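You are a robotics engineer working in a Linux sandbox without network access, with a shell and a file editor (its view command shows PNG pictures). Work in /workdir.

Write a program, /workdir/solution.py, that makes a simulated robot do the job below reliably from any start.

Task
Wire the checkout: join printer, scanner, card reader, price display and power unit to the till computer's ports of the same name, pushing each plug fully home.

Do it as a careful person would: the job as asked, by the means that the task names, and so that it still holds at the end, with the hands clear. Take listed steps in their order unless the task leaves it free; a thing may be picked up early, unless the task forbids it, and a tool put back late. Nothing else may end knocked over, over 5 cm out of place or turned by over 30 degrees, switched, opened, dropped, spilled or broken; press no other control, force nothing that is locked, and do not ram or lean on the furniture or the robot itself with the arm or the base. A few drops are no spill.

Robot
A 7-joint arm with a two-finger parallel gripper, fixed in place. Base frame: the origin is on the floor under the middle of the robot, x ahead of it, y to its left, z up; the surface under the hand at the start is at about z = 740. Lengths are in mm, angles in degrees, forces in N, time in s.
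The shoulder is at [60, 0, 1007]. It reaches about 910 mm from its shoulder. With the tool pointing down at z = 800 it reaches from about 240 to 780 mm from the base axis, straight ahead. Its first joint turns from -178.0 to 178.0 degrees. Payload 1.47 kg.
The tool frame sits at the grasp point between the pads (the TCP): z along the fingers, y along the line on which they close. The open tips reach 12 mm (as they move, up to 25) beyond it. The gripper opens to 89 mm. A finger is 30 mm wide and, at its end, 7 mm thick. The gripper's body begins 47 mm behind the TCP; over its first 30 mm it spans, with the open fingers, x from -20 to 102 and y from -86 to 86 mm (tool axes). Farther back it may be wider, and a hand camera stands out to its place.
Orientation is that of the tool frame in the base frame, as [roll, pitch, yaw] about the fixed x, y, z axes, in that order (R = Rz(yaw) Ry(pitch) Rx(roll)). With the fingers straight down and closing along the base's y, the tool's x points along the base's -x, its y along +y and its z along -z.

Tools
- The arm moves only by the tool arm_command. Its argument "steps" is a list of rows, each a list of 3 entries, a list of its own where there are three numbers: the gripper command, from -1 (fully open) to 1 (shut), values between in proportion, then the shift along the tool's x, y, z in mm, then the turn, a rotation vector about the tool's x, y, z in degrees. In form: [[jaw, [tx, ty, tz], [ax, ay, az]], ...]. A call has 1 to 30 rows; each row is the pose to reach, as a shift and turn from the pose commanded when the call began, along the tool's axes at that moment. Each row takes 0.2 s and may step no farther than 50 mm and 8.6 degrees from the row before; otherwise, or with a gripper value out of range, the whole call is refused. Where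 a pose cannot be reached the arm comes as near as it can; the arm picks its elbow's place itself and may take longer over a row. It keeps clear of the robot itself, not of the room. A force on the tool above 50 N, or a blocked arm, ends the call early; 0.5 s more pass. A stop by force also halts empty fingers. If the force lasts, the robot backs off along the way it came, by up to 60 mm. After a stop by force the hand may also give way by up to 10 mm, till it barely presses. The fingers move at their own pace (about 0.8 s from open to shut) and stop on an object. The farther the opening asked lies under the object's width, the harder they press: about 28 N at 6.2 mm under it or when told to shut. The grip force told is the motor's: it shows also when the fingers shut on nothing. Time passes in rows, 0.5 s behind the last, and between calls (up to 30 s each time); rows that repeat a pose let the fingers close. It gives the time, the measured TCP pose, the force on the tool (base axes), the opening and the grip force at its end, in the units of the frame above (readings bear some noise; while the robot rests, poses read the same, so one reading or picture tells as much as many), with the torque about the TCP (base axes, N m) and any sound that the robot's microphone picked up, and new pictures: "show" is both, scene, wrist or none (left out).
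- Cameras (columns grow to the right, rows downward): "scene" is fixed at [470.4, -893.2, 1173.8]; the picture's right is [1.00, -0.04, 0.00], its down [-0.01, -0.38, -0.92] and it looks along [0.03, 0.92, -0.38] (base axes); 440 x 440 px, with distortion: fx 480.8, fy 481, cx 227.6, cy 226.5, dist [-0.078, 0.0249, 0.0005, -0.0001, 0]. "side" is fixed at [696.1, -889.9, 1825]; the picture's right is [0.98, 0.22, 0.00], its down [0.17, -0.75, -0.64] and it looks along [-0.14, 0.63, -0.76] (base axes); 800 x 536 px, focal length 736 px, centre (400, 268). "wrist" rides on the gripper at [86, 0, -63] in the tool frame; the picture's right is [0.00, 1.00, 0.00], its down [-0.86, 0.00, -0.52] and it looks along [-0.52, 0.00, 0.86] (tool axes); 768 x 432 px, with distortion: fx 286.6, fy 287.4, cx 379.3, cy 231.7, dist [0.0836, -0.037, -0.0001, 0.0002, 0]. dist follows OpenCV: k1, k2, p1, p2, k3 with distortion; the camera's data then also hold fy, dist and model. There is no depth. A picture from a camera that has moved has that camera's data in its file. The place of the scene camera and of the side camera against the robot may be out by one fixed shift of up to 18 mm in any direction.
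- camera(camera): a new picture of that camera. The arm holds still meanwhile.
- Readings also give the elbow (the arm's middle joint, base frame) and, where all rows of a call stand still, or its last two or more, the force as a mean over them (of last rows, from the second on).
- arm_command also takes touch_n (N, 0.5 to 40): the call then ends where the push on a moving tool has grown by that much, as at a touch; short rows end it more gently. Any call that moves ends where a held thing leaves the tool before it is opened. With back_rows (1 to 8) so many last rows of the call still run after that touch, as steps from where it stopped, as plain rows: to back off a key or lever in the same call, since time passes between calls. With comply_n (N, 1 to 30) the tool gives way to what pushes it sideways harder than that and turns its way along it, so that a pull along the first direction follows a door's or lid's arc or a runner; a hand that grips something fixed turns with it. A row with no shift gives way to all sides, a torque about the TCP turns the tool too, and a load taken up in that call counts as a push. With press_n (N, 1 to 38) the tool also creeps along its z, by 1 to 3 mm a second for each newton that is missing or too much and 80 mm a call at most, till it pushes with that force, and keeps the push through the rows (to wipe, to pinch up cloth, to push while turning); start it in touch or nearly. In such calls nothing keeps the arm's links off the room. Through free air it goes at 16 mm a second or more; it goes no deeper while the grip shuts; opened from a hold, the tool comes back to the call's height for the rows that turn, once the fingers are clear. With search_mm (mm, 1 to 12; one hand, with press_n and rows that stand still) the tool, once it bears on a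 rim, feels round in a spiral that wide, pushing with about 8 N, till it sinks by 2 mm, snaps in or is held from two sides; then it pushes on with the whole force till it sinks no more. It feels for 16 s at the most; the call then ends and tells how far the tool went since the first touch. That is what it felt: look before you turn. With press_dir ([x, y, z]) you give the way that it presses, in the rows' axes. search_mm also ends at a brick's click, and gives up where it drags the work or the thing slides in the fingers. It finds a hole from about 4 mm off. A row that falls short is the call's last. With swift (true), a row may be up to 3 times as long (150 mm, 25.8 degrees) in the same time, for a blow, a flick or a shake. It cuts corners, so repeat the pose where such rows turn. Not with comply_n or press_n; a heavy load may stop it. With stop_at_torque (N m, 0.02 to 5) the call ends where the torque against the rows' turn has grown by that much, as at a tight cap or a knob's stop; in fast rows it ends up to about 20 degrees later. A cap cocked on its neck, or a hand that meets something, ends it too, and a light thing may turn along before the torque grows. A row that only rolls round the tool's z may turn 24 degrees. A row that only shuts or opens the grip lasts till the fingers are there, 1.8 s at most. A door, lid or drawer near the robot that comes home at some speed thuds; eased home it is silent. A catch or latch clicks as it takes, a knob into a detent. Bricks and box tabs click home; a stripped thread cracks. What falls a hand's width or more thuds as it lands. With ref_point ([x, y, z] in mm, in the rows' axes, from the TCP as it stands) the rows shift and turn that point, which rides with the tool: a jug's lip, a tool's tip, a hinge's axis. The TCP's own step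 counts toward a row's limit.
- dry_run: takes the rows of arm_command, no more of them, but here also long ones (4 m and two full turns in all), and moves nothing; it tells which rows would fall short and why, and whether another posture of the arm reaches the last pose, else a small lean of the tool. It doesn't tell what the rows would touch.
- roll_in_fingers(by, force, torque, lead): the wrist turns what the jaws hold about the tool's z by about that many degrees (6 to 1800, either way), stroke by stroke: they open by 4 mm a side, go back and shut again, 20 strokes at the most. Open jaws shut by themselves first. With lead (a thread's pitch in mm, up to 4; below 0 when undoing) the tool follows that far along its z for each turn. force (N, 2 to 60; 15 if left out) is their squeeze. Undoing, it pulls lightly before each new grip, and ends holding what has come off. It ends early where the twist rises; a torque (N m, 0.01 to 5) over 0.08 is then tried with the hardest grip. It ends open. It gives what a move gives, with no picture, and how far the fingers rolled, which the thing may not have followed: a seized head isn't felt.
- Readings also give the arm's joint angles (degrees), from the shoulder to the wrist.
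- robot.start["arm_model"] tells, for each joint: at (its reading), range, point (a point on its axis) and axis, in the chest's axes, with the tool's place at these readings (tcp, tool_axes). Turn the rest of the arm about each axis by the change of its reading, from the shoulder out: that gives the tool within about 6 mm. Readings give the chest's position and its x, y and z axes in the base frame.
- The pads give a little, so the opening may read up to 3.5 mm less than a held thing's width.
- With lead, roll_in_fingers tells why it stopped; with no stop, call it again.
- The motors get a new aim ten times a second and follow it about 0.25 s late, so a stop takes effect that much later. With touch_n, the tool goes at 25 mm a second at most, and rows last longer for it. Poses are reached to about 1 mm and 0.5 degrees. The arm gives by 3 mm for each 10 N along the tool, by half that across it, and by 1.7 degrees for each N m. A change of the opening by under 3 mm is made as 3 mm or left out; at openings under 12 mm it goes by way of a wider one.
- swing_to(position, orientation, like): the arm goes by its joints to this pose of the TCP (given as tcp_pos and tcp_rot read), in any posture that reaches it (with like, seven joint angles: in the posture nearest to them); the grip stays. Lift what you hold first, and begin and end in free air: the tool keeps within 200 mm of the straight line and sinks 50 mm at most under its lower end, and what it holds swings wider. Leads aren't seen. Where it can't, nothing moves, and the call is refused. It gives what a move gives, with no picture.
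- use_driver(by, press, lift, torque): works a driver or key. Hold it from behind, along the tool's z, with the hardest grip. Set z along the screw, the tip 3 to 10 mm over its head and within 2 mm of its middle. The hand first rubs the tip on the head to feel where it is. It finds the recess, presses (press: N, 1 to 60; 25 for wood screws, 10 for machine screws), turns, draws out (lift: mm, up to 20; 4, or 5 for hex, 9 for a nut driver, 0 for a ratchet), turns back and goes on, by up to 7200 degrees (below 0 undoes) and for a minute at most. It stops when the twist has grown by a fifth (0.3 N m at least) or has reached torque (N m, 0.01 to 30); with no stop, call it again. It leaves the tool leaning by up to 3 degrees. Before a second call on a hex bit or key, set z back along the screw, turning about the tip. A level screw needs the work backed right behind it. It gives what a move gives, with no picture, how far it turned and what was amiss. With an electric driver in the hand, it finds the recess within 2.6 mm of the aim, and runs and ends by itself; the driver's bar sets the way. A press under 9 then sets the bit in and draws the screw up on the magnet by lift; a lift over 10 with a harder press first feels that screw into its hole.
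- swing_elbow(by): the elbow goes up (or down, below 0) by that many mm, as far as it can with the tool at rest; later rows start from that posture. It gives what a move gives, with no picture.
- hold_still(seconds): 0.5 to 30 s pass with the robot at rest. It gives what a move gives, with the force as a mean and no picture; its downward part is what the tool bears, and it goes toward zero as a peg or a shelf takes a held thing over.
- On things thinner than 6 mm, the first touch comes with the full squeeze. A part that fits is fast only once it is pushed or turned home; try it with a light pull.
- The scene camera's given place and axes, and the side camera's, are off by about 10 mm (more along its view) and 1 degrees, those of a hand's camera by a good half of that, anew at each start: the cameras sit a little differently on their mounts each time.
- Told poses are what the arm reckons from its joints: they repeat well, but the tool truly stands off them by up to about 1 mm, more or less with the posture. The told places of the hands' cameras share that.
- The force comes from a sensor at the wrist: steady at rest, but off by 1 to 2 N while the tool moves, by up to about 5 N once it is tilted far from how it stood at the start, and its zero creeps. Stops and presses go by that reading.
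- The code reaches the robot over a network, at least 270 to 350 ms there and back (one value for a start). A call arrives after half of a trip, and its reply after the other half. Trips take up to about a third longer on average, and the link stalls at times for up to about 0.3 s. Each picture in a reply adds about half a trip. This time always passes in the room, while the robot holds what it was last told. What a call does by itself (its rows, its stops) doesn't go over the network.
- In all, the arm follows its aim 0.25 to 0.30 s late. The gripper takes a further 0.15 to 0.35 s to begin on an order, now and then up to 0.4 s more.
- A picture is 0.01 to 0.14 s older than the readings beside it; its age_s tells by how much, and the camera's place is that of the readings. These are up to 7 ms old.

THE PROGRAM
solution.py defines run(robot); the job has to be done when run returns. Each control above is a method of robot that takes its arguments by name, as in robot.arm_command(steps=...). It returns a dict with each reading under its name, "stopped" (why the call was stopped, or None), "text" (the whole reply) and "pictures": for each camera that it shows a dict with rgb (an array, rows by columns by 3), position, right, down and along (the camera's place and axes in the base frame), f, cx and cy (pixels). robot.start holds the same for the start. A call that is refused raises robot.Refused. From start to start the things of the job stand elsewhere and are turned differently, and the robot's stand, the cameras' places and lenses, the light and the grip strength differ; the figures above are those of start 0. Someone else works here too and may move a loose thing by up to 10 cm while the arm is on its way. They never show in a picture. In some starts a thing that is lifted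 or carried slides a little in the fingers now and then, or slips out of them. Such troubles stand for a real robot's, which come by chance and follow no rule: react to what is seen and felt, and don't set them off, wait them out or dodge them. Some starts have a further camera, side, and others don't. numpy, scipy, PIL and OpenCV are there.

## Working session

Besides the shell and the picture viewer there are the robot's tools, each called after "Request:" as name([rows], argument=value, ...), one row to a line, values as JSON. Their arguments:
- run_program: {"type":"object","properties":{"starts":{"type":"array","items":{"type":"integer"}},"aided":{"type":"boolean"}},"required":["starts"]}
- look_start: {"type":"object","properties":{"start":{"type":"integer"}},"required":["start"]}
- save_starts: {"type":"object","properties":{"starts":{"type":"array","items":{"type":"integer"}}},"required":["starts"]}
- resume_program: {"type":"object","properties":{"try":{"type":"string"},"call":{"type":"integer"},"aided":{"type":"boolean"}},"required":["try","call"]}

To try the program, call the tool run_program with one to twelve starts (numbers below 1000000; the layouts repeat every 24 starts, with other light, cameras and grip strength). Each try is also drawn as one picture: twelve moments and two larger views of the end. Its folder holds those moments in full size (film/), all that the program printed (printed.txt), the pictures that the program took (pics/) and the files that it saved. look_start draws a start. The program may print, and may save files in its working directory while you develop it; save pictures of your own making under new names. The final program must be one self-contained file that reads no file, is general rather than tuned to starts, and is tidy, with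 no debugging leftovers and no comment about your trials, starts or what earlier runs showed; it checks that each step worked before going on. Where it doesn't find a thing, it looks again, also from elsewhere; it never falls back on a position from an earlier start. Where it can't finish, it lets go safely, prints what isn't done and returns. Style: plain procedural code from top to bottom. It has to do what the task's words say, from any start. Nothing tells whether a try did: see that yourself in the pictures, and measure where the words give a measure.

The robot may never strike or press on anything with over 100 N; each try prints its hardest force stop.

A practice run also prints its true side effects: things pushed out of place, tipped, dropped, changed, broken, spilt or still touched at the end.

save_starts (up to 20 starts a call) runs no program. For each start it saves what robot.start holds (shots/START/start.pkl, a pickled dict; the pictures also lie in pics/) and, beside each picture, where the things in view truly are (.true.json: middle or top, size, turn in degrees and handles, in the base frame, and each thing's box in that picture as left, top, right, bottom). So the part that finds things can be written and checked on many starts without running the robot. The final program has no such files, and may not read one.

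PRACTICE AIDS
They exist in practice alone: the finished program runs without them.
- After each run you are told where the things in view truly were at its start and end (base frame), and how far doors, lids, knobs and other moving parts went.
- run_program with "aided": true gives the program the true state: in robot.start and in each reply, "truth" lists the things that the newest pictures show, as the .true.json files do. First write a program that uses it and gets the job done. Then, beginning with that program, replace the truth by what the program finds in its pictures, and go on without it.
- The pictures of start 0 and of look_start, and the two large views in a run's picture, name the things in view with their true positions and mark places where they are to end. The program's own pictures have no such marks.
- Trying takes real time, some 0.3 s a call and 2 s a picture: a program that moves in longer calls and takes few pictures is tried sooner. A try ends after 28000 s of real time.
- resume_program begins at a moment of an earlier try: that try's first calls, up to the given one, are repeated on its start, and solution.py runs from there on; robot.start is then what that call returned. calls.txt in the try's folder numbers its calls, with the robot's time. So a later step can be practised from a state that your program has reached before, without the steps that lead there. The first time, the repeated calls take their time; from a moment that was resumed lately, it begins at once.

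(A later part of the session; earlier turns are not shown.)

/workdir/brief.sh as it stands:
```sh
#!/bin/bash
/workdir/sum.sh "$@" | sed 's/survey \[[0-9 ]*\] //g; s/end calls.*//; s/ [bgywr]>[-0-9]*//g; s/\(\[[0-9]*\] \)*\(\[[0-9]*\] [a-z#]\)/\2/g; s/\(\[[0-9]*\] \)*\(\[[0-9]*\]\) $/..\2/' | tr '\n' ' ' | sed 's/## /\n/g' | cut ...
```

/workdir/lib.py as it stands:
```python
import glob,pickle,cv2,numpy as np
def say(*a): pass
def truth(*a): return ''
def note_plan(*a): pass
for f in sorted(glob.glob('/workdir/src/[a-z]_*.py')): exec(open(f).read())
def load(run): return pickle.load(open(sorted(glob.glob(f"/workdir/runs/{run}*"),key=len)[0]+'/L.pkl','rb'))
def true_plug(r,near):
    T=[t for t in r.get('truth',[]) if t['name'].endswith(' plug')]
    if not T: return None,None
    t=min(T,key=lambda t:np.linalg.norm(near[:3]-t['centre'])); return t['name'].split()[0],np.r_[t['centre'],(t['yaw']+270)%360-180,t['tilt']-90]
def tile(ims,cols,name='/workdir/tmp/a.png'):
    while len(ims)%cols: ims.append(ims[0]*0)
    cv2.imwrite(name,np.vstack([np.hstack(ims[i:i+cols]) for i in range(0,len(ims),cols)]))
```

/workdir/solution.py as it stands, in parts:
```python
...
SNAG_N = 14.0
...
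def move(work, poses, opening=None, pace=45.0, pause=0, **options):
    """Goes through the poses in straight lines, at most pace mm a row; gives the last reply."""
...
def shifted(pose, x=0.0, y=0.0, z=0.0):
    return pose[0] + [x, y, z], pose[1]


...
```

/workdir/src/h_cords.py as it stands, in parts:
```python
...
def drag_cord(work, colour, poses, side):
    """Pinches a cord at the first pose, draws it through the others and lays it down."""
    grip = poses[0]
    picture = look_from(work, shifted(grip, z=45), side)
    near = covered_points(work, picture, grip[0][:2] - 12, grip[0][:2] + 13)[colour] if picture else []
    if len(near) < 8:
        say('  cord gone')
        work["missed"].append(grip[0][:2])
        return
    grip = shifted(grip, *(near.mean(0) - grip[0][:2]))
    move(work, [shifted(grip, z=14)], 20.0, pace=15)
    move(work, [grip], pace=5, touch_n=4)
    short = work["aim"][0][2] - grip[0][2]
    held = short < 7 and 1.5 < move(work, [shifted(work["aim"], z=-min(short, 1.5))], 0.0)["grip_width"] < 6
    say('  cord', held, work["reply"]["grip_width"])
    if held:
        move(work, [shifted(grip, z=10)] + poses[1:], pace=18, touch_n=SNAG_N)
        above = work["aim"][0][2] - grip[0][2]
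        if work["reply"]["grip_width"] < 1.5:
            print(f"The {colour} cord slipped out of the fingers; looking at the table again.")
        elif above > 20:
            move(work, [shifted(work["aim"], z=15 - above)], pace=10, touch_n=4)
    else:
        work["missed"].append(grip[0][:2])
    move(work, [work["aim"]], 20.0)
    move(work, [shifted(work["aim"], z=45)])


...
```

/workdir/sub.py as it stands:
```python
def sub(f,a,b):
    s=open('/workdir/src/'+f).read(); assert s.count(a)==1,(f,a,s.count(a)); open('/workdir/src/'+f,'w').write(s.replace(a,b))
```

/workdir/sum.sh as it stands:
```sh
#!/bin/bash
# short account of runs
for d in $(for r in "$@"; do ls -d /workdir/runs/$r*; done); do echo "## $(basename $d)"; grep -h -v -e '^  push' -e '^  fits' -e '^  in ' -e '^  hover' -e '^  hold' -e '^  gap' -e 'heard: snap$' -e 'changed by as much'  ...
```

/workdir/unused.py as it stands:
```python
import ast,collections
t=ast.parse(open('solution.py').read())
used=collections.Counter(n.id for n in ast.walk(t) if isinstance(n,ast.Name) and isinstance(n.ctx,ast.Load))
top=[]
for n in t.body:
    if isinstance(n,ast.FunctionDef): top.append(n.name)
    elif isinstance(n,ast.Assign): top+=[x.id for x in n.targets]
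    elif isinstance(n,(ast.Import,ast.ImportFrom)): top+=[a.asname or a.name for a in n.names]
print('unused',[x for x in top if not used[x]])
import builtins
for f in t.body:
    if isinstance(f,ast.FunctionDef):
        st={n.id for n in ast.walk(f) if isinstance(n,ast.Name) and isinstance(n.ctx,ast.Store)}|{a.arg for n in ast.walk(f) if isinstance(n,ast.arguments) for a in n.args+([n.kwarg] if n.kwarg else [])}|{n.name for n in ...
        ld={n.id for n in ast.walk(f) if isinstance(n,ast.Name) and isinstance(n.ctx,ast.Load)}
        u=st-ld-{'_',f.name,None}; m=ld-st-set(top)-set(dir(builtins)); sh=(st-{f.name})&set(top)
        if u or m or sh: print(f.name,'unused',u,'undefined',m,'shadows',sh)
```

Request:
run_program(starts=[4800,4802,4804,4806,4808,4809,4812,4813,4816,4818,4821,4823])

```text
start 4800: the program ran to its end; ended at 874 s after 351 calls; force stops 0; side effects: none; picture: runs/031_start4800/film.png
truly, at the start (base frame, mm): blue lead middle [473.0, 233.0, 743.0]; blue plug middle [599.0, 213.0, 746.0], turned -121.0 degrees; blue plug middle [550.0, 131.0, 746.0], turned -121.0 degrees; green lead middle [409.0, -72.0, 743.0]; green plug middle [528.0, -31.0, 747.0], turned -102.0 degrees; green plug middle [526.0, -127.0, 746.0], turned -92.0 degrees; yellow lead middle [538.0, -3.0, 743.0]; yellow plug middle [660.0, 45.0, 746.0], turned -82.0 degrees; yellow plug middle [657.0, -50.0, 746.0], turned -90.0 degrees; white lead middle [491.0, -415.0, 743.0]; white plug middle [563.0, -310.0, 746.0], turned -57.0 degrees; white plug middle [616.0, -390.0, 746.0], turned -57.0 degrees; red lead middle [559.0, 29.0, 744.0]; red plug middle [671.0, 90.0, 746.0], turned -83.0 degrees; red plug middle [684.0, -5.0, 746.0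], turned -83.0 degrees
truly, at the end (base frame, mm): blue lead middle [590.0, 169.0, 753.0]; blue plug middle [696.0, 285.0, 771.0], turned -89.0 degrees; blue plug middle [696.0, 58.0, 770.0], turned -90.0 degrees; green lead middle [582.0, 88.0, 754.0]; green plug middle [696.0, 155.0, 771.0], turned -90.0 degrees; green plug middle [696.0, 11.0, 771.0], turned -90.0 degrees; yellow lead middle [586.0, -136.0, 751.0]; yellow plug middle [698.0, -35.0, 771.0], turned -90.0 degrees; yellow plug middle [698.0, -225.0, 770.0], turned -90.0 degrees; white lead middle [594.0, -200.0, 754.0]; white plug middle [696.0, -81.0, 771.0], turned -90.0 degrees; white plug middle [696.0, -325.0, 771.0], turned -90.0 degrees; red lead middle [607.0, -276.0, 753.0]; red plug middle [696.0, -127.0, 770.0], turned -90.0 degrees; red plug middle [697.0, -421.0, 770.0], turned -91.0 degrees
All ten plugs are home.

start 4802: the program ran to its end; ended at 822 s after 342 calls; force stops 0; side effects: none; picture: runs/031_start4802/film.png
truly, at the start (base frame, mm): blue lead middle [439.0, 179.0, 743.0]; blue plug middle [554.0, 236.0, 746.0], turned -86.0 degrees; blue plug middle [561.0, 141.0, 746.0], turned -86.0 degrees; green lead middle [530.0, -195.0, 743.0]; green plug middle [648.0, -146.0, 746.0], turned -90.0 degrees; green plug middle [649.0, -242.0, 746.0], turned -90.0 degrees; yellow lead middle [457.0, -40.0, 744.0]; yellow plug middle [549.0, 50.0, 746.0], turned -67.0 degrees; yellow plug middle [588.0, -37.0, 746.0], turned -69.0 degrees; white lead middle [532.0, -368.0, 743.0]; white plug middle [660.0, -360.0, 746.0], turned -108.0 degrees; white plug middle [629.0, -451.0, 746.0], turned -108.0 degrees; red lead middle [553.0, -32.0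, 743.0]; red plug middle [672.0, 24.0, 746.0], turned -86.0 degrees; red plug middle [670.0, -72.0, 746.0], turned -83.0 degrees
truly, at the end (base frame, mm): blue lead middle [590.0, 174.0, 753.0]; blue plug middle [696.0, 285.0, 770.0], turned -89.0 degrees; blue plug middle [696.0, 57.0, 770.0], turned -90.0 degrees; green lead middle [582.0, 78.0, 753.0]; green plug middle [696.0, 155.0, 771.0], turned -90.0 degrees; green plug middle [696.0, 11.0, 771.0], turned -90.0 degrees; yellow lead middle [586.0, -135.0, 751.0]; yellow plug middle [698.0, -35.0, 770.0], turned -90.0 degrees; yellow plug middle [698.0, -225.0, 770.0], turned -90.0 degrees; white lead middle [594.0, -203.0, 753.0]; white plug middle [696.0, -81.0, 771.0], turned -90.0 degrees; white plug middle [696.0, -325.0, 771.0], turned -91.0 degrees; red lead middle [606.0, -276.0, 755.0]; red plug middle [696.0, -127.0, 770.0], turned -89.0 degrees; red plug middle [696.0, -422.0, 771.0], turned -90.0 degrees
The red cord slipped out of the fingers; looking at the table again.
All ten plugs are home.

start 4804: the program ran to its end; ended at 838 s after 351 calls; force stops 0; side effects: none; picture: runs/031_start4804/film.png
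truly, at the start (base frame, mm): blue lead middle [513.0, 227.0, 743.0]; blue plug middle [622.0, 295.0, 746.0], turned -80.0 degrees; blue plug middle [639.0, 201.0, 746.0], turned -80.0 degrees; green lead middle [414.0, -102.0, 743.0]; green plug middle [541.0, -83.0, 746.0], turned -104.0 degrees; green plug middle [518.0, -177.0, 746.0], turned -104.0 degrees; yellow lead middle [511.0, 68.0, 743.0]; yellow plug middle [623.0, 135.0, 746.0], turned -81.0 degrees; yellow plug middle [638.0, 40.0, 746.0], turned -81.0 degrees; white lead middle [416.0, -271.0, 743.0]; white plug middle [542.0, -254.0, 746.0], turned -104.0 degrees; white plug middle [519.0, -347.0, 746.0], turned -104.0 degrees; red lead middle [541.0, -208.0, 745.0]; red plug middle [646.0, -137.0, 746.0], turned -81.0 degrees; red plug middle [661.0, -231.0, 746.0], turned -81.0 degrees
truly, at the end (base frame, mm): blue lead middle [589.0, 120.0, 753.0]; blue plug middle [695.0, 235.0, 771.0], turned -90.0 degrees; blue plug middle [696.0, 8.0, 770.0], turned -91.0 degrees; green lead middle [581.0, 38.0, 754.0]; green plug middle [696.0, 105.0, 771.0], turned -90.0 degrees; green plug middle [696.0, -39.0, 771.0], turned -89.0 degrees; yellow lead middle [586.0, -184.0, 751.0]; yellow plug middle [698.0, -85.0, 770.0], turned -90.0 degrees; yellow plug middle [698.0, -275.0, 770.0], turned -90.0 degrees; white lead middle [595.0, -252.0, 754.0]; white plug middle [696.0, -131.0, 771.0], turned -89.0 degrees; white plug middle [696.0, -374.0, 770.0], turned -91.0 degrees; red lead middle [608.0, -324.0, 753.0]; red plug middle [697.0, -177.0, 770.0], turned -90.0 degrees; red plug middle [697.0, -472.0, 770.0], turned -90.0 degrees
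All ten plugs are home.

start 4806: the program ran to its end; ended at 819 s after 329 calls; force stops 0; side effects: none; picture: runs/031_start4806/film.png
truly, at the start (base frame, mm): blue lead middle [526.0, 327.0, 743.0]; blue plug middle [652.0, 307.0, 746.0], turned -121.0 degrees; blue plug middle [603.0, 225.0, 746.0], turned -121.0 degrees; green lead middle [451.0, -157.0, 743.0]; green plug middle [524.0, -52.0, 747.0], turned -57.0 degrees; green plug middle [577.0, -133.0, 746.0], turned -57.0 degrees; yellow lead middle [541.0, 108.0, 743.0]; yellow plug middle [667.0, 141.0, 746.0], turned -97.0 degrees; yellow plug middle [655.0, 46.0, 746.0], turned -97.0 degrees; white lead middle [509.0, -304.0, 743.0]; white plug middle [636.0, -318.0, 746.0], turned -118.0 degrees; white plug middle [591.0, -403.0, 746.0], turned -118.0 degrees; red lead middle [567.0, -80.0, 746.0]; red plug middle [688.0, -66.0, 746.0], turned -99.0 degrees; red plug middle [673.0, -161.0, 746.0], turned -99.0 degrees
truly, at the end (base frame, mm): blue lead middle [590.0, 174.0, 752.0]; blue plug middle [696.0, 285.0, 770.0], turned -89.0 degrees; blue plug middle [696.0, 57.0, 770.0], turned -91.0 degrees; green lead middle [582.0, 88.0, 753.0]; green plug middle [696.0, 155.0, 771.0], turned -89.0 degrees; green plug middle [696.0, 11.0, 771.0], turned -90.0 degrees; yellow lead middle [586.0, -135.0, 750.0]; yellow plug middle [698.0, -35.0, 770.0], turned -90.0 degrees; yellow plug middle [697.0, -225.0, 770.0], turned -90.0 degrees; white lead middle [593.0, -201.0, 754.0]; white plug middle [696.0, -81.0, 770.0], turned -89.0 degrees; white plug middle [696.0, -325.0, 771.0], turned -91.0 degrees; red lead middle [607.0, -270.0, 756.0]; red plug middle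 [696.0, -127.0, 770.0], turned -90.0 degrees; red plug middle [696.0, -422.0, 770.0], turned -90.0 degrees
The yellow cord slipped out of the fingers; looking at the table again.
All ten plugs are home.

start 4808: the program ran to its end; ended at 894 s after 347 calls; force stops 0; side effects: none; picture: runs/031_start4808/film.png
truly, at the start (base frame, mm): blue lead middle [484.0, 283.0, 743.0]; blue plug middle [601.0, 334.0, 746.0], turned -89.0 degrees; blue plug middle [604.0, 238.0, 746.0], turned -89.0 degrees; green lead middle [427.0, -50.0, 743.0]; green plug middle [555.0, -54.0, 746.0], turned -114.0 degrees; green plug middle [515.0, -142.0, 746.0], turned -114.0 degrees; yellow lead middle [560.0, 131.0, 743.0]; yellow plug middle [685.0, 167.0, 746.0], turned -96.0 degrees; yellow plug middle [675.0, 71.0, 746.0], turned -96.0 degrees; white lead middle [523.0, -358.0, 743.0]; white plug middle [651.0, -363.0, 746.0], turned -114.0 degrees; white plug middle [612.0, -450.0, 746.0], turned -114.0 degrees; red lead middle [578.0, -149.0, 745.0]; red plug middle [646.0, -55.0, 746.0], turned -62.0 degrees; red plug middle [691.0, -140.0, 746.0], turned -61.0 degrees
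truly, at the end (base frame, mm): blue lead middle [590.0, 173.0, 753.0]; blue plug middle [696.0, 285.0, 770.0], turned -89.0 degrees; blue plug middle [696.0, 57.0, 771.0], turned -90.0 degrees; green lead middle [582.0, 90.0, 753.0]; green plug middle [696.0, 155.0, 771.0], turned -89.0 degrees; green plug middle [696.0, 11.0, 771.0], turned -90.0 degrees; yellow lead middle [586.0, -134.0, 751.0]; yellow plug middle [698.0, -35.0, 770.0], turned -90.0 degrees; yellow plug middle [698.0, -225.0, 770.0], turned -90.0 degrees; white lead middle [594.0, -203.0, 753.0]; white plug middle [696.0, -81.0, 771.0], turned -89.0 degrees; white plug middle [696.0, -325.0, 771.0], turned -91.0 degrees; red lead middle [613.0, -268.0, 754.0]; red plug middle [696.0, -127.0, 770.0], turned -90.0 degrees; red plug middle [696.0, -422.0, 771.0], turned -91.0 degrees
The green cord slipped out of the fingers; looking at the table again.
All ten plugs are home.

start 4809: the program ran to its end; ended at 896 s after 344 calls; force stops 0; side effects: none; picture: runs/031_start4809/film.png
truly, at the start (base frame, mm): blue lead middle [478.0, 312.0, 743.0]; blue plug middle [607.0, 311.0, 746.0], turned -112.0 degrees; blue plug middle [570.0, 222.0, 747.0], turned -113.0 degrees; green lead middle [553.0, -70.0, 743.0]; green plug middle [674.0, -35.0, 746.0], turned -98.0 degrees; green plug middle [661.0, -130.0, 746.0], turned -98.0 degrees; yellow lead middle [530.0, 194.0, 743.0]; yellow plug middle [649.0, 246.0, 746.0], turned -88.0 degrees; yellow plug middle [652.0, 150.0, 746.0], turned -88.0 degrees; white lead middle [449.0, -109.0, 743.0]; white plug middle [577.0, -114.0, 746.0], turned -114.0 degrees; white plug middle [538.0, -201.0, 746.0], turned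 -114.0 degrees; red lead middle [542.0, 54.0, 743.0]; red plug middle [660.0, 105.0, 746.0], turned -89.0 degrees; red plug middle [662.0, 9.0, 746.0], turned -89.0 degrees
truly, at the end (base frame, mm): blue lead middle [591.0, 275.0, 751.0]; blue plug middle [696.0, 385.0, 770.0], turned -89.0 degrees; blue plug middle [696.0, 158.0, 770.0], turned -90.0 degrees; green lead middle [589.0, 160.0, 752.0]; green plug middle [696.0, 255.0, 770.0], turned -89.0 degrees; green plug middle [696.0, 111.0, 771.0], turned -90.0 degrees; yellow lead middle [586.0, -35.0, 751.0]; yellow plug middle [698.0, 65.0, 771.0], turned -90.0 degrees; yellow plug middle [698.0, -125.0, 770.0], turned -90.0 degrees; white lead middle [593.0, -105.0, 754.0]; white plug middle [695.0, 19.0, 771.0], turned -90.0 degrees; white plug middle [696.0, -225.0, 771.0], turned -90.0 degrees; red lead middle [607.0, -175.0, 753.0]; red plug middle [695.0, -27.0, 770.0], turned -89.0 degrees; red plug middle [696.0, -322.0, 770.0], turned -90.0 degrees
The red cord slipped out of the fingers; looking at the table again.
The white cord slipped out of the fingers; looking at the table again.
All ten plugs are home.

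start 4812: the program ran to its end; ended at 973 s after 384 calls; force stops 0; side effects: none; picture: runs/031_start4812/film.png
truly, at the start (base frame, mm): blue lead middle [557.0, 373.0, 743.0]; blue plug middle [683.0, 395.0, 746.0], turned -102.0 degrees; blue plug middle [663.0, 301.0, 746.0], turned -102.0 degrees; green lead middle [480.0, -194.0, 743.0]; green plug middle [550.0, -87.0, 746.0], turned -55.0 degrees; green plug middle [604.0, -166.0, 747.0], turned -55.0 degrees; yellow lead middle [464.0, 21.0, 743.0]; yellow plug middle [568.0, 99.0, 746.0], turned -75.0 degrees; yellow plug middle [593.0, 6.0, 746.0], turned -75.0 degrees; white lead middle [546.0, -235.0, 744.0]; white plug middle [672.0, -255.0, 746.0], turned -121.0 degrees; white plug middle [624.0, -338.0, 746.0], turned -121.0 degrees; red lead middle [568.0, 44.0, 747.0]; red plug middle [685.0, 84.0, 746.0], turned -93.0 degrees; red plug middle [681.0, -12.0, 746.0], turned -93.0 degrees
truly, at the end (base frame, mm): blue lead middle [590.0, 221.0, 752.0]; blue plug middle [696.0, 335.0, 771.0], turned -89.0 degrees; blue plug middle [696.0, 108.0, 770.0], turned -91.0 degrees; green lead middle [582.0, 127.0, 753.0]; green plug middle [696.0, 205.0, 771.0], turned -90.0 degrees; green plug middle [696.0, 61.0, 771.0], turned -90.0 degrees; yellow lead middle [586.0, -85.0, 751.0]; yellow plug middle [698.0, 15.0, 770.0], turned -90.0 degrees; yellow plug middle [698.0, -175.0, 770.0], turned -90.0 degrees; white lead middle [594.0, -153.0, 752.0]; white plug middle [696.0, -31.0, 771.0], turned -90.0 degrees; white plug middle [696.0, -275.0, 770.0], turned -91.0 degrees; red lead middle [607.0, -225.0, 754.0]; red plug middle [696.0, -77.0, 771.0], turned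 -90.0 degrees; red plug middle [696.0, -372.0, 770.0], turned -90.0 degrees
All ten plugs are home.

start 4813: the program ran to its end; ended at 893 s after 363 calls; force stops 0; side effects: none; picture: runs/031_start4813/film.png
truly, at the start (base frame, mm): blue lead middle [485.0, 248.0, 743.0]; blue plug middle [582.0, 332.0, 746.0], turned -71.0 degrees; blue plug middle [613.0, 241.0, 746.0], turned -71.0 degrees; green lead middle [440.0, -48.0, 745.0]; green plug middle [574.0, -40.0, 746.0], turned -106.0 degrees; green plug middle [532.0, -131.0, 746.0], turned -107.0 degrees; yellow lead middle [504.0, 62.0, 743.0]; yellow plug middle [595.0, 163.0, 746.0], turned -63.0 degrees; yellow plug middle [628.0, 72.0, 746.0], turned -60.0 degrees; white lead middle [487.0, -317.0, 743.0]; white plug middle [610.0, -280.0, 746.0], turned -96.0 degrees; white plug middle [601.0, -376.0, 746.0], turned -96.0 degrees; red lead middle [538.0, -36.0, 743.0]; red plug middle [664.0, -7.0, 746.0], turned -94.0 degrees; red plug middle [648.0, -100.0, 746.0], turned -101.0 degrees
truly, at the end (base frame, mm): blue lead middle [590.0, 173.0, 753.0]; blue plug middle [696.0, 285.0, 770.0], turned -89.0 degrees; blue plug middle [696.0, 58.0, 771.0], turned -90.0 degrees; green lead middle [582.0, 89.0, 753.0]; green plug middle [695.0, 155.0, 771.0], turned -89.0 degrees; green plug middle [696.0, 11.0, 771.0], turned -90.0 degrees; yellow lead middle [586.0, -134.0, 752.0]; yellow plug middle [698.0, -35.0, 771.0], turned -90.0 degrees; yellow plug middle [698.0, -225.0, 770.0], turned -90.0 degrees; white lead middle [593.0, -200.0, 755.0]; white plug middle [696.0, -81.0, 771.0], turned -90.0 degrees; white plug middle [696.0, -324.0, 771.0], turned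 -91.0 degrees; red lead middle [607.0, -275.0, 754.0]; red plug middle [697.0, -127.0, 770.0], turned -90.0 degrees; red plug middle [696.0, -422.0, 770.0], turned -90.0 degrees
All ten plugs are home.

start 4816: the program ran to its end; ended at 959 s after 376 calls; force stops 0; side effects: none; picture: runs/031_start4816/film.png
truly, at the start (base frame, mm): blue lead middle [491.0, 133.0, 744.0]; blue plug middle [595.0, 208.0, 746.0], turned -77.0 degrees; blue plug middle [617.0, 115.0, 746.0], turned -76.0 degrees; green lead middle [480.0, -167.0, 744.0]; green plug middle [562.0, -69.0, 747.0], turned -62.0 degrees; green plug middle [607.0, -153.0, 746.0], turned -62.0 degrees; yellow lead middle [558.0, 93.0, 743.0]; yellow plug middle [669.0, 161.0, 746.0], turned -81.0 degrees; yellow plug middle [684.0, 67.0, 746.0], turned -81.0 degrees; white lead middle [484.0, -342.0, 743.0]; white plug middle [612.0, -347.0, 746.0], turned -114.0 degrees; white plug middle [573.0, -435.0, 746.0], turned -114.0 degrees; red lead middle [558.0, -82.0, 743.0]; red plug middle [669.0, -17.0, 746.0], turned -82.0 degrees; red plug middle [683.0, -112.0, 746.0], turned -82.0 degrees
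truly, at the end (base frame, mm): blue lead middle [591.0, 174.0, 751.0]; blue plug middle [696.0, 285.0, 770.0], turned -89.0 degrees; blue plug middle [696.0, 58.0, 770.0], turned -91.0 degrees; green lead middle [582.0, 78.0, 751.0]; green plug middle [696.0, 155.0, 770.0], turned -89.0 degrees; green plug middle [695.0, 11.0, 770.0], turned -90.0 degrees; yellow lead middle [586.0, -129.0, 753.0]; yellow plug middle [698.0, -35.0, 770.0], turned -90.0 degrees; yellow plug middle [698.0, -225.0, 770.0], turned -90.0 degrees; white lead middle [594.0, -204.0, 753.0]; white plug middle [696.0, -81.0, 771.0], turned -89.0 degrees; white plug middle [696.0, -325.0, 771.0], turned -90.0 degrees; red lead middle [609.0, -274.0, 756.0]; red plug middle [697.0, -127.0, 770.0], turned -90.0 degrees; red plug middle [696.0, -422.0, 771.0], turned -90.0 degrees
The red cord slipped out of the fingers; looking at the table again.
All ten plugs are home.

start 4818: the program ran to its end; ended at 1059 s after 395 calls; force stops 0; side effects: none; picture: runs/031_start4818/film.png
truly, at the start (base frame, mm): blue lead middle [443.0, 283.0, 743.0]; blue plug middle [567.0, 314.0, 746.0], turned -98.0 degrees; blue plug middle [554.0, 219.0, 746.0], turned -98.0 degrees; green lead middle [499.0, -241.0, 744.0]; green plug middle [594.0, -155.0, 746.0], turned -70.0 degrees; green plug middle [627.0, -245.0, 746.0], turned -70.0 degrees; yellow lead middle [449.0, -50.0, 743.0]; yellow plug middle [545.0, 38.0, 746.0], turned -70.0 degrees; yellow plug middle [579.0, -52.0, 746.0], turned -70.0 degrees; white lead middle [436.0, -307.0, 744.0]; white plug middle [532.0, -223.0, 746.0], turned -71.0 degrees; white plug middle [564.0, -313.0, 746.0], turned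 -71.0 degrees; red lead middle [545.0, -151.0, 743.0]; red plug middle [653.0, -82.0, 746.0], turned -79.0 degrees; red plug middle [671.0, -176.0, 746.0], turned -79.0 degrees
truly, at the end (base frame, mm): blue lead middle [590.0, 172.0, 753.0]; blue plug middle [696.0, 285.0, 771.0], turned -89.0 degrees; blue plug middle [696.0, 58.0, 771.0], turned -90.0 degrees; green lead middle [583.0, 69.0, 753.0]; green plug middle [696.0, 155.0, 771.0], turned -90.0 degrees; green plug middle [696.0, 11.0, 771.0], turned -90.0 degrees; yellow lead middle [586.0, -135.0, 751.0]; yellow plug middle [698.0, -35.0, 770.0], turned -90.0 degrees; yellow plug middle [698.0, -225.0, 770.0], turned -90.0 degrees; white lead middle [594.0, -198.0, 754.0]; white plug middle [696.0, -81.0, 771.0], turned -89.0 degrees; white plug middle [696.0, -325.0, 771.0], turned -91.0 degrees; red lead middle [607.0, -272.0, 754.0]; red plug middle [697.0, -127.0, 770.0], turned -90.0 degrees; red plug middle [697.0, -421.0, 771.0], turned -91.0 degrees
All ten plugs are home.

start 4821: the program ran to its end; ended at 918 s after 357 calls; force stops 0; side effects: none; picture: runs/031_start4821/film.png
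truly, at the start (base frame, mm): blue lead middle [524.0, 268.0, 743.0]; blue plug middle [645.0, 309.0, 746.0], turned -93.0 degrees; blue plug middle [640.0, 213.0, 746.0], turned -93.0 degrees; green lead middle [524.0, -238.0, 743.0]; green plug middle [623.0, -159.0, 746.0], turned -74.0 degrees; green plug middle [652.0, -250.0, 746.0], turned -74.0 degrees; yellow lead middle [554.0, 140.0, 743.0]; yellow plug middle [684.0, 129.0, 746.0], turned -117.0 degrees; yellow plug middle [641.0, 44.0, 746.0], turned -117.0 degrees; white lead middle [463.0, -272.0, 744.0]; white plug middle [574.0, -211.0, 746.0], turned -83.0 degrees; white plug middle [587.0, -306.0, 746.0], turned -82.0 degrees; red lead middle [541.0, -56.0, 743.0]; red plug middle [662.0, -13.0, 746.0], turned -92.0 degrees; red plug middle [658.0, -109.0, 746.0], turned -92.0 degrees
truly, at the end (base frame, mm): blue lead middle [590.0, 173.0, 753.0]; blue plug middle [696.0, 285.0, 770.0], turned -89.0 degrees; blue plug middle [696.0, 58.0, 770.0], turned -90.0 degrees; green lead middle [582.0, 77.0, 753.0]; green plug middle [696.0, 155.0, 771.0], turned -89.0 degrees; green plug middle [696.0, 11.0, 771.0], turned -90.0 degrees; yellow lead middle [586.0, -135.0, 751.0]; yellow plug middle [698.0, -35.0, 770.0], turned -89.0 degrees; yellow plug middle [698.0, -225.0, 770.0], turned -90.0 degrees; white lead middle [594.0, -198.0, 753.0]; white plug middle [696.0, -81.0, 771.0], turned -89.0 degrees; white plug middle [696.0, -325.0, 771.0], turned -90.0 degrees; red lead middle [607.0, -273.0, 754.0]; red plug middle [697.0, -127.0, 770.0], turned -90.0 degrees; red plug middle [697.0, -422.0, 771.0], turned -90.0 degrees
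The yellow cord slipped out of the fingers; looking at the table again.
All ten plugs are home.

start 4823: the program ran to its end; ended at 904 s after 351 calls; force stops 0; side effects: none; picture: runs/031_start4823/film.png
truly, at the start (base frame, mm): blue lead middle [419.0, 282.0, 744.0]; blue plug middle [519.0, 387.0, 746.0], turned -59.0 degrees; blue plug middle [527.0, 283.0, 746.0], turned -56.0 degrees; green lead middle [509.0, -173.0, 743.0]; green plug middle [618.0, -88.0, 746.0], turned -65.0 degrees; green plug middle [626.0, -189.0, 746.0], turned -70.0 degrees; yellow lead middle [457.0, 177.0, 744.0]; yellow plug middle [567.0, 230.0, 746.0], turned -88.0 degrees; yellow plug middle [588.0, 136.0, 746.0], turned -90.0 degrees; white lead middle [543.0, -285.0, 743.0]; white plug middle [666.0, -254.0, 746.0], turned -96.0 degrees; white plug middle [654.0, -350.0, 746.0], turned -99.0 degrees; red lead middle [516.0, 61.0, 743.0]; red plug middle [640.0, 92.0, 746.0], turned -98.0 degrees; red plug middle [627.0, -3.0, 746.0], turned -98.0 degrees
truly, at the end (base frame, mm): blue lead middle [591.0, 265.0, 752.0]; blue plug middle [696.0, 385.0, 770.0], turned -89.0 degrees; blue plug middle [696.0, 158.0, 770.0], turned -91.0 degrees; green lead middle [583.0, 176.0, 753.0]; green plug middle [696.0, 255.0, 771.0], turned -90.0 degrees; green plug middle [696.0, 111.0, 771.0], turned -90.0 degrees; yellow lead middle [586.0, -34.0, 751.0]; yellow plug middle [698.0, 65.0, 770.0], turned -90.0 degrees; yellow plug middle [698.0, -125.0, 770.0], turned -90.0 degrees; white lead middle [594.0, -103.0, 752.0]; white plug middle [696.0, 19.0, 771.0], turned -90.0 degrees; white plug middle [696.0, -225.0, 770.0], turned -90.0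 degrees; red lead middle [606.0, -175.0, 753.0]; red plug middle [695.0, -27.0, 770.0], turned -90.0 degrees; red plug middle [697.0, -322.0, 770.0], turned -90.0 degrees
The red cord slipped out of the fingers; looking at the table again.
All ten plugs are home.
```

```bash
cd /workdir; W=330 ./brief.sh 031_; grep -h "left the tool" runs/031_*/log.txt | cut -c1-140
```

```text
031_start4800 0.31 P19 [2] park-gb [3] park-rb #47 [263.3, 179.7, 881.5] F [0.1, 0.2, -0.3] w 3.20 REACH the arm would meet the robot's body; short by 16.0 mm and 0.0 degrees) [4] park-yb [10] #208 [686.5, -35.7, 795.6] F [-0.9, 1.2, 0.0] w 18.80 the tool went since the first touch: [4.4, -0.4, 0.5] stopped in row 3: it sank and
031_start4802 0.28 P18 [4] park-yg [5] park-rg [11] regrip-w [14] regrip-r ..[15]  
031_start4804 0.42 P18 [2] park-yb [5] park-rg [10] tug-w [14] regrip-r ..[15]  
031_start4806 0.22 P18 [2] park-yb [5] park-gg [8] park-ry ..[15]  
031_start4808 0.11 P18 [2] park-yb [5] park-gg [8] park-ry [12] regrip-w [15] regrip-r ..[16]  
031_start4809 0.40 P19 [2] park-bb [3] park-yb [6] park-rg #115 [247.9, -349.2, 880.7] F [-0.9, -0.6, -0.3] w 0.00 stopped in row 15: the held thing left the tool [9] park-wy [13] #283 [692.1, 19.0, 797.0] F [-1.0, -0.5, -1.0] w 18.70 the tool went since the first touch: [0.5, 0.1, 0.5] heard: snap stopped in row 3: it sank an .
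031_start4812 0.28 P19 [2] unwind-g [3] park-rb [6] park-yg [7] park-wg [8] park-wg [16] regrip-r ..[18]  
031_start4813 0.24 P19 [2] unwind-y [3] park-gb [4] park-rb [5] park-yb [14] regrip-r ..[16]  
031_start4816 0.17 P19 [2] park-bb [3] park-yb [7] park-rg cord False 6.30 [8] park-rg cord False 6.30 [9] park-rg [12] tug-y [15] regrip-w ..[18]  
031_start4818 0.30 P19 [4] park-wg [5] park-yg [6] park-gg [7] park-rg [14] regrip-w [18] regrip-r ..[19]  
031_start4821 0.25 P19 [2] park-yb [5] park-wg [8] park-ry [12] regrip-w [15] regrip-r ..[16]  
031_start4823 0.21 P19 [2] unwind-y [3] park-bb [4] park-yb [6] regrip-b [8] park-rg ..[16]  
  #115 [247.9, -349.2, 880.7] F [-0.9, -0.6, -0.3] w 0.00 stopped in row 15: the held thing left the tool
```

```bash
cd /workdir; cat > t_slip.py <<'E'
from lib import *
import sys
for d in sorted(sum([glob.glob(f'runs/{a}*') for a in sys.argv[1:]],[])):
    L=pickle.load(open(d+'/L.pkl','rb'))[0]
    on=False; tr=[]
    for i,(n,kw,r) in enumerate(L,1):
        if n!='arm_command': continue
        jaw=kw['steps'][-1][0]
        if jaw==1.0 and r['grip_width']<8: tr.append((i,len(kw['steps']),r['grip_width'],r['grasp_force'],np.round(r['tcp_pos']).astype(int).tolist()))
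        elif tr:
            if min(t[2] for t in tr)<2.5: print(d[5:],*tr)
            tr=[]
E
python3 t_slip.py 031_ 029_ | cut -c1-330
```

```text
029_start179 (30, 1, 3.1, 28.2, [432, 115, 766]) (31, 30, 0.0, 20.4, [384, 180, 915])
029_start179 (159, 1, 3.1, 27.9, [480, 58, 765]) (160, 30, 2.5, 27.6, [348, -103, 914]) (161, 14, 1.1, 28.0, [256, -163, 768])
029_start182 (30, 1, 3.5, 28.0, [425, 131, 765]) (31, 30, 1.6, 27.9, [240, 178, 839]) (32, 5, 1.6, 28.2, [228, 180, 768])
029_start182 (97, 1, 3.5, 28.0, [388, -202, 765]) (98, 30, 2.0, 27.6, [246, -254, 840]) (99, 5, 1.6, 27.4, [234, -260, 768])
029_start183 (30, 1, 3.6, 24.9, [426, 104, 766]) (31, 30, 2.7, 24.8, [241, 184, 840]) (32, 5, 2.3, 25.0, [228, 185, 768])
029_start183 (111, 1, 3.6, 24.8, [478, -119, 765]) (112, 30, 2.3, 24.3, [397, 36, 915]) (113, 14, 2.3, 24.9, [289, 48, 768])
029_start184 (44, 1, 3.6, 27.6, [487, 81, 765]) (45, 30, 2.8, 28.0, [510, 368, 914]) (46, 20, 2.0, 28.4, [314, 397, 768])
029_start184 (148, 1, 4.0, 27.9, [510, 7, 768]) (149, 30, 0.0, 22.0, [360, 190, 915]) (150, 17, 0.0, 22.1, [234, 217, 768])
029_start185 (111, 1, 3.6, 28.0, [465, -173, 765]) (112, 30, 2.9, 27.7, [435, 121, 915]) (113, 24, 2.1, 27.6, [283, 269, 768])
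029_start186 (92, 1, 3.6, 27.4, [381, -74, 765]) (93, 30, 2.9, 27.9, [360, 150, 915]) (94, 17, 1.9, 27.8, [235, 179, 768])
029_start186 (123, 1, 3.6, 27.9, [470, -166, 766]) (124, 30, 1.2, 27.8, [336, -190, 915]) (125, 14, 0.8, 28.2, [228, -196, 768])
029_start187 (30, 1, 3.2, 27.3, [498, 62, 766]) (31, 30, 2.4, 27.3, [333, 163, 916]) (32, 14, 2.0, 26.7, [229, 186, 769])
029_start187 (110, 1, 3.2, 26.8, [470, -32, 765]) (111, 30, 0.8, 26.8, [516, 260, 915]) (112, 27, 0.0, 19.7, [480, 377, 916])
029_start187 (173, 1, 3.2, 26.8, [472, -271, 765]) (174, 30, 2.4, 26.9, [362, -295, 840]) (175, 5, 2.4, 27.0, [350, -298, 768])
029_start188 (30, 1, 3.5, 24.7, [361, 28, 766]) (31, 30, 2.9, 25.0, [290, -152, 915]) (32, 11, 2.4, 24.5, [237, -185, 768])
029_start188 (93, 1, 3.3, 25.4, [444, 42, 766]) (94, 30, 2.4, 24.3, [291, 167, 915]) (95, 11, 1.5, 24.9, [234, 193, 769])
031_start4800 (30, 1, 3.6, 27.7, [336, -80, 765]) (31, 30, 2.4, 27.9, [351, -232, 916]) (32, 11, 1.6, 27.5, [300, -268, 768])
031_start4800 (61, 1, 3.6, 28.3, [465, 10, 765]) (62, 30, 1.6, 28.2, [301, -61, 840]) (63, 5, 1.6, 27.7, [289, -63, 768])
031_start4802 (78, 1, 3.2, 28.2, [393, -74, 765]) (79, 30, 2.4, 28.0, [360, 168, 915]) (80, 17, 2.0, 27.6, [235, 196, 768])
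031_start4802 (93, 1, 3.6, 27.7, [479, -22, 765]) (94, 30, 1.2, 28.4, [415, -207, 915]) (95, 26, 0.0, 27.2, [252, -441, 768])
031_start4806 (29, 1, 3.2, 27.7, [470, 117, 765]) (30, 30, 2.1, 28.2, [290, 168, 915]) (31, 11, 0.4, 28.0, [228, 178, 768])
031_start4806 (95, 1, 3.2, 27.3, [387, -194, 765]) (96, 30, 2.5, 27.8, [265, -233, 840]) (97, 5, 2.1, 27.5, [253, -238, 768])
031_start4808 (29, 1, 3.2, 26.2, [488, 139, 765]) (30, 30, 2.0, 26.6, [280, 150, 880]) (31, 8, 1.5, 27.3, [248, 152, 769])
031_start4808 (91, 1, 3.2, 27.3, [359, -21, 766]) (92, 30, 1.5, 26.7, [310, -152, 916]) (93, 11, 0.8, 26.6, [249, -164, 769])
031_start4809 (30, 1, 3.5, 23.2, [410, 345, 765]) (31, 30, 2.3, 22.7, [390, 428, 915]) (32, 11, 1.6, 23.0, [339, 464, 768])
031_start4809 (113, 1, 3.1, 22.8, [466, 51, 765]) (114, 30, 2.0, 22.5, [387, -236, 915]) (115, 23, 0.0, 17.9, [248, -349, 881])
031_start4809 (175, 1, 3.5, 23.0, [375, -105, 765]) (176, 30, 1.6, 22.7, [486, -295, 915]) (177, 12, 0.8, 23.2, [463, -367, 768])
031_start4816 (160, 1, 3.7, 28.3, [551, 35, 766]) (161, 30, 1.5, 27.7, [450, -232, 915]) (162, 20, 0.4, 28.5, [250, -248, 768])
031_start4818 (93, 1, 3.2, 28.0, [381, -76, 766]) (94, 30, 2.8, 27.8, [361, 167, 915]) (95, 17, 2.4, 28.3, [236, 198, 769])
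031_start4821 (30, 1, 3.1, 28.0, [491, 177, 765]) (31, 30, 1.7, 27.6, [332, 165, 915]) (32, 14, 0.8, 27.6, [229, 178, 768])
031_start4821 (156, 1, 3.1, 28.1, [466, -52, 765]) (157, 30, 2.5, 27.8, [360, -191, 916]) (158, 17, 1.7, 27.9, [231, -211, 768])
031_start4823 (148, 1, 3.5, 28.6, [441, 76, 765]) (149, 30, 0.8, 28.0, [342, -98, 915]) (150, 14, 0.0, 27.1, [260, -167, 768])
```

```bash
cd /workdir; python3 - <<'E'
from sub import sub
sub('h_cords.py','''    if held:
        move(work, [shifted(grip, z=10)] + poses[1:], pace=18, touch_n=SNAG_N)
        above = work["aim"][0][2] - grip[0][2]
        if work["reply"]["grip_width"] < 1.5:
''','''    if held:
        squeeze = work["reply"]["grasp_force"]
        reply = move(work, [shifted(grip, z=10)] + poses[1:], pace=18, touch_n=SNAG_N)
        above = work["aim"][0][2] - grip[0][2]
        if reply["grip_width"] < 0.5 and reply["grasp_force"] < 0.88 * squeeze:
''')
E
./final.sh; python3 unused.py; awk 'length>120' solution.py; grep -n "print(" solution.py; python3 -m pyflakes solution.py 2>&1 | head
```

```text
unused ['run']
1076:            print(f"The {colour} cord slipped out of the fingers; looking at the table again.")
1349:        print(f"A {colour} plug slipped out of the fingers; looking at the table again.")
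1419:            print(f"A {port['colour']} plug doesn't look seated; taking it again.")
1475:        print("Not done: the ports were not found, so nothing is plugged in.")
1478:    print("Not done: not joined to the till: " + ", ".join(missing) if missing else "All ten plugs are home.")
1487:        print("A call was refused:", refusal)
python3.13: No module named pyflakes
```

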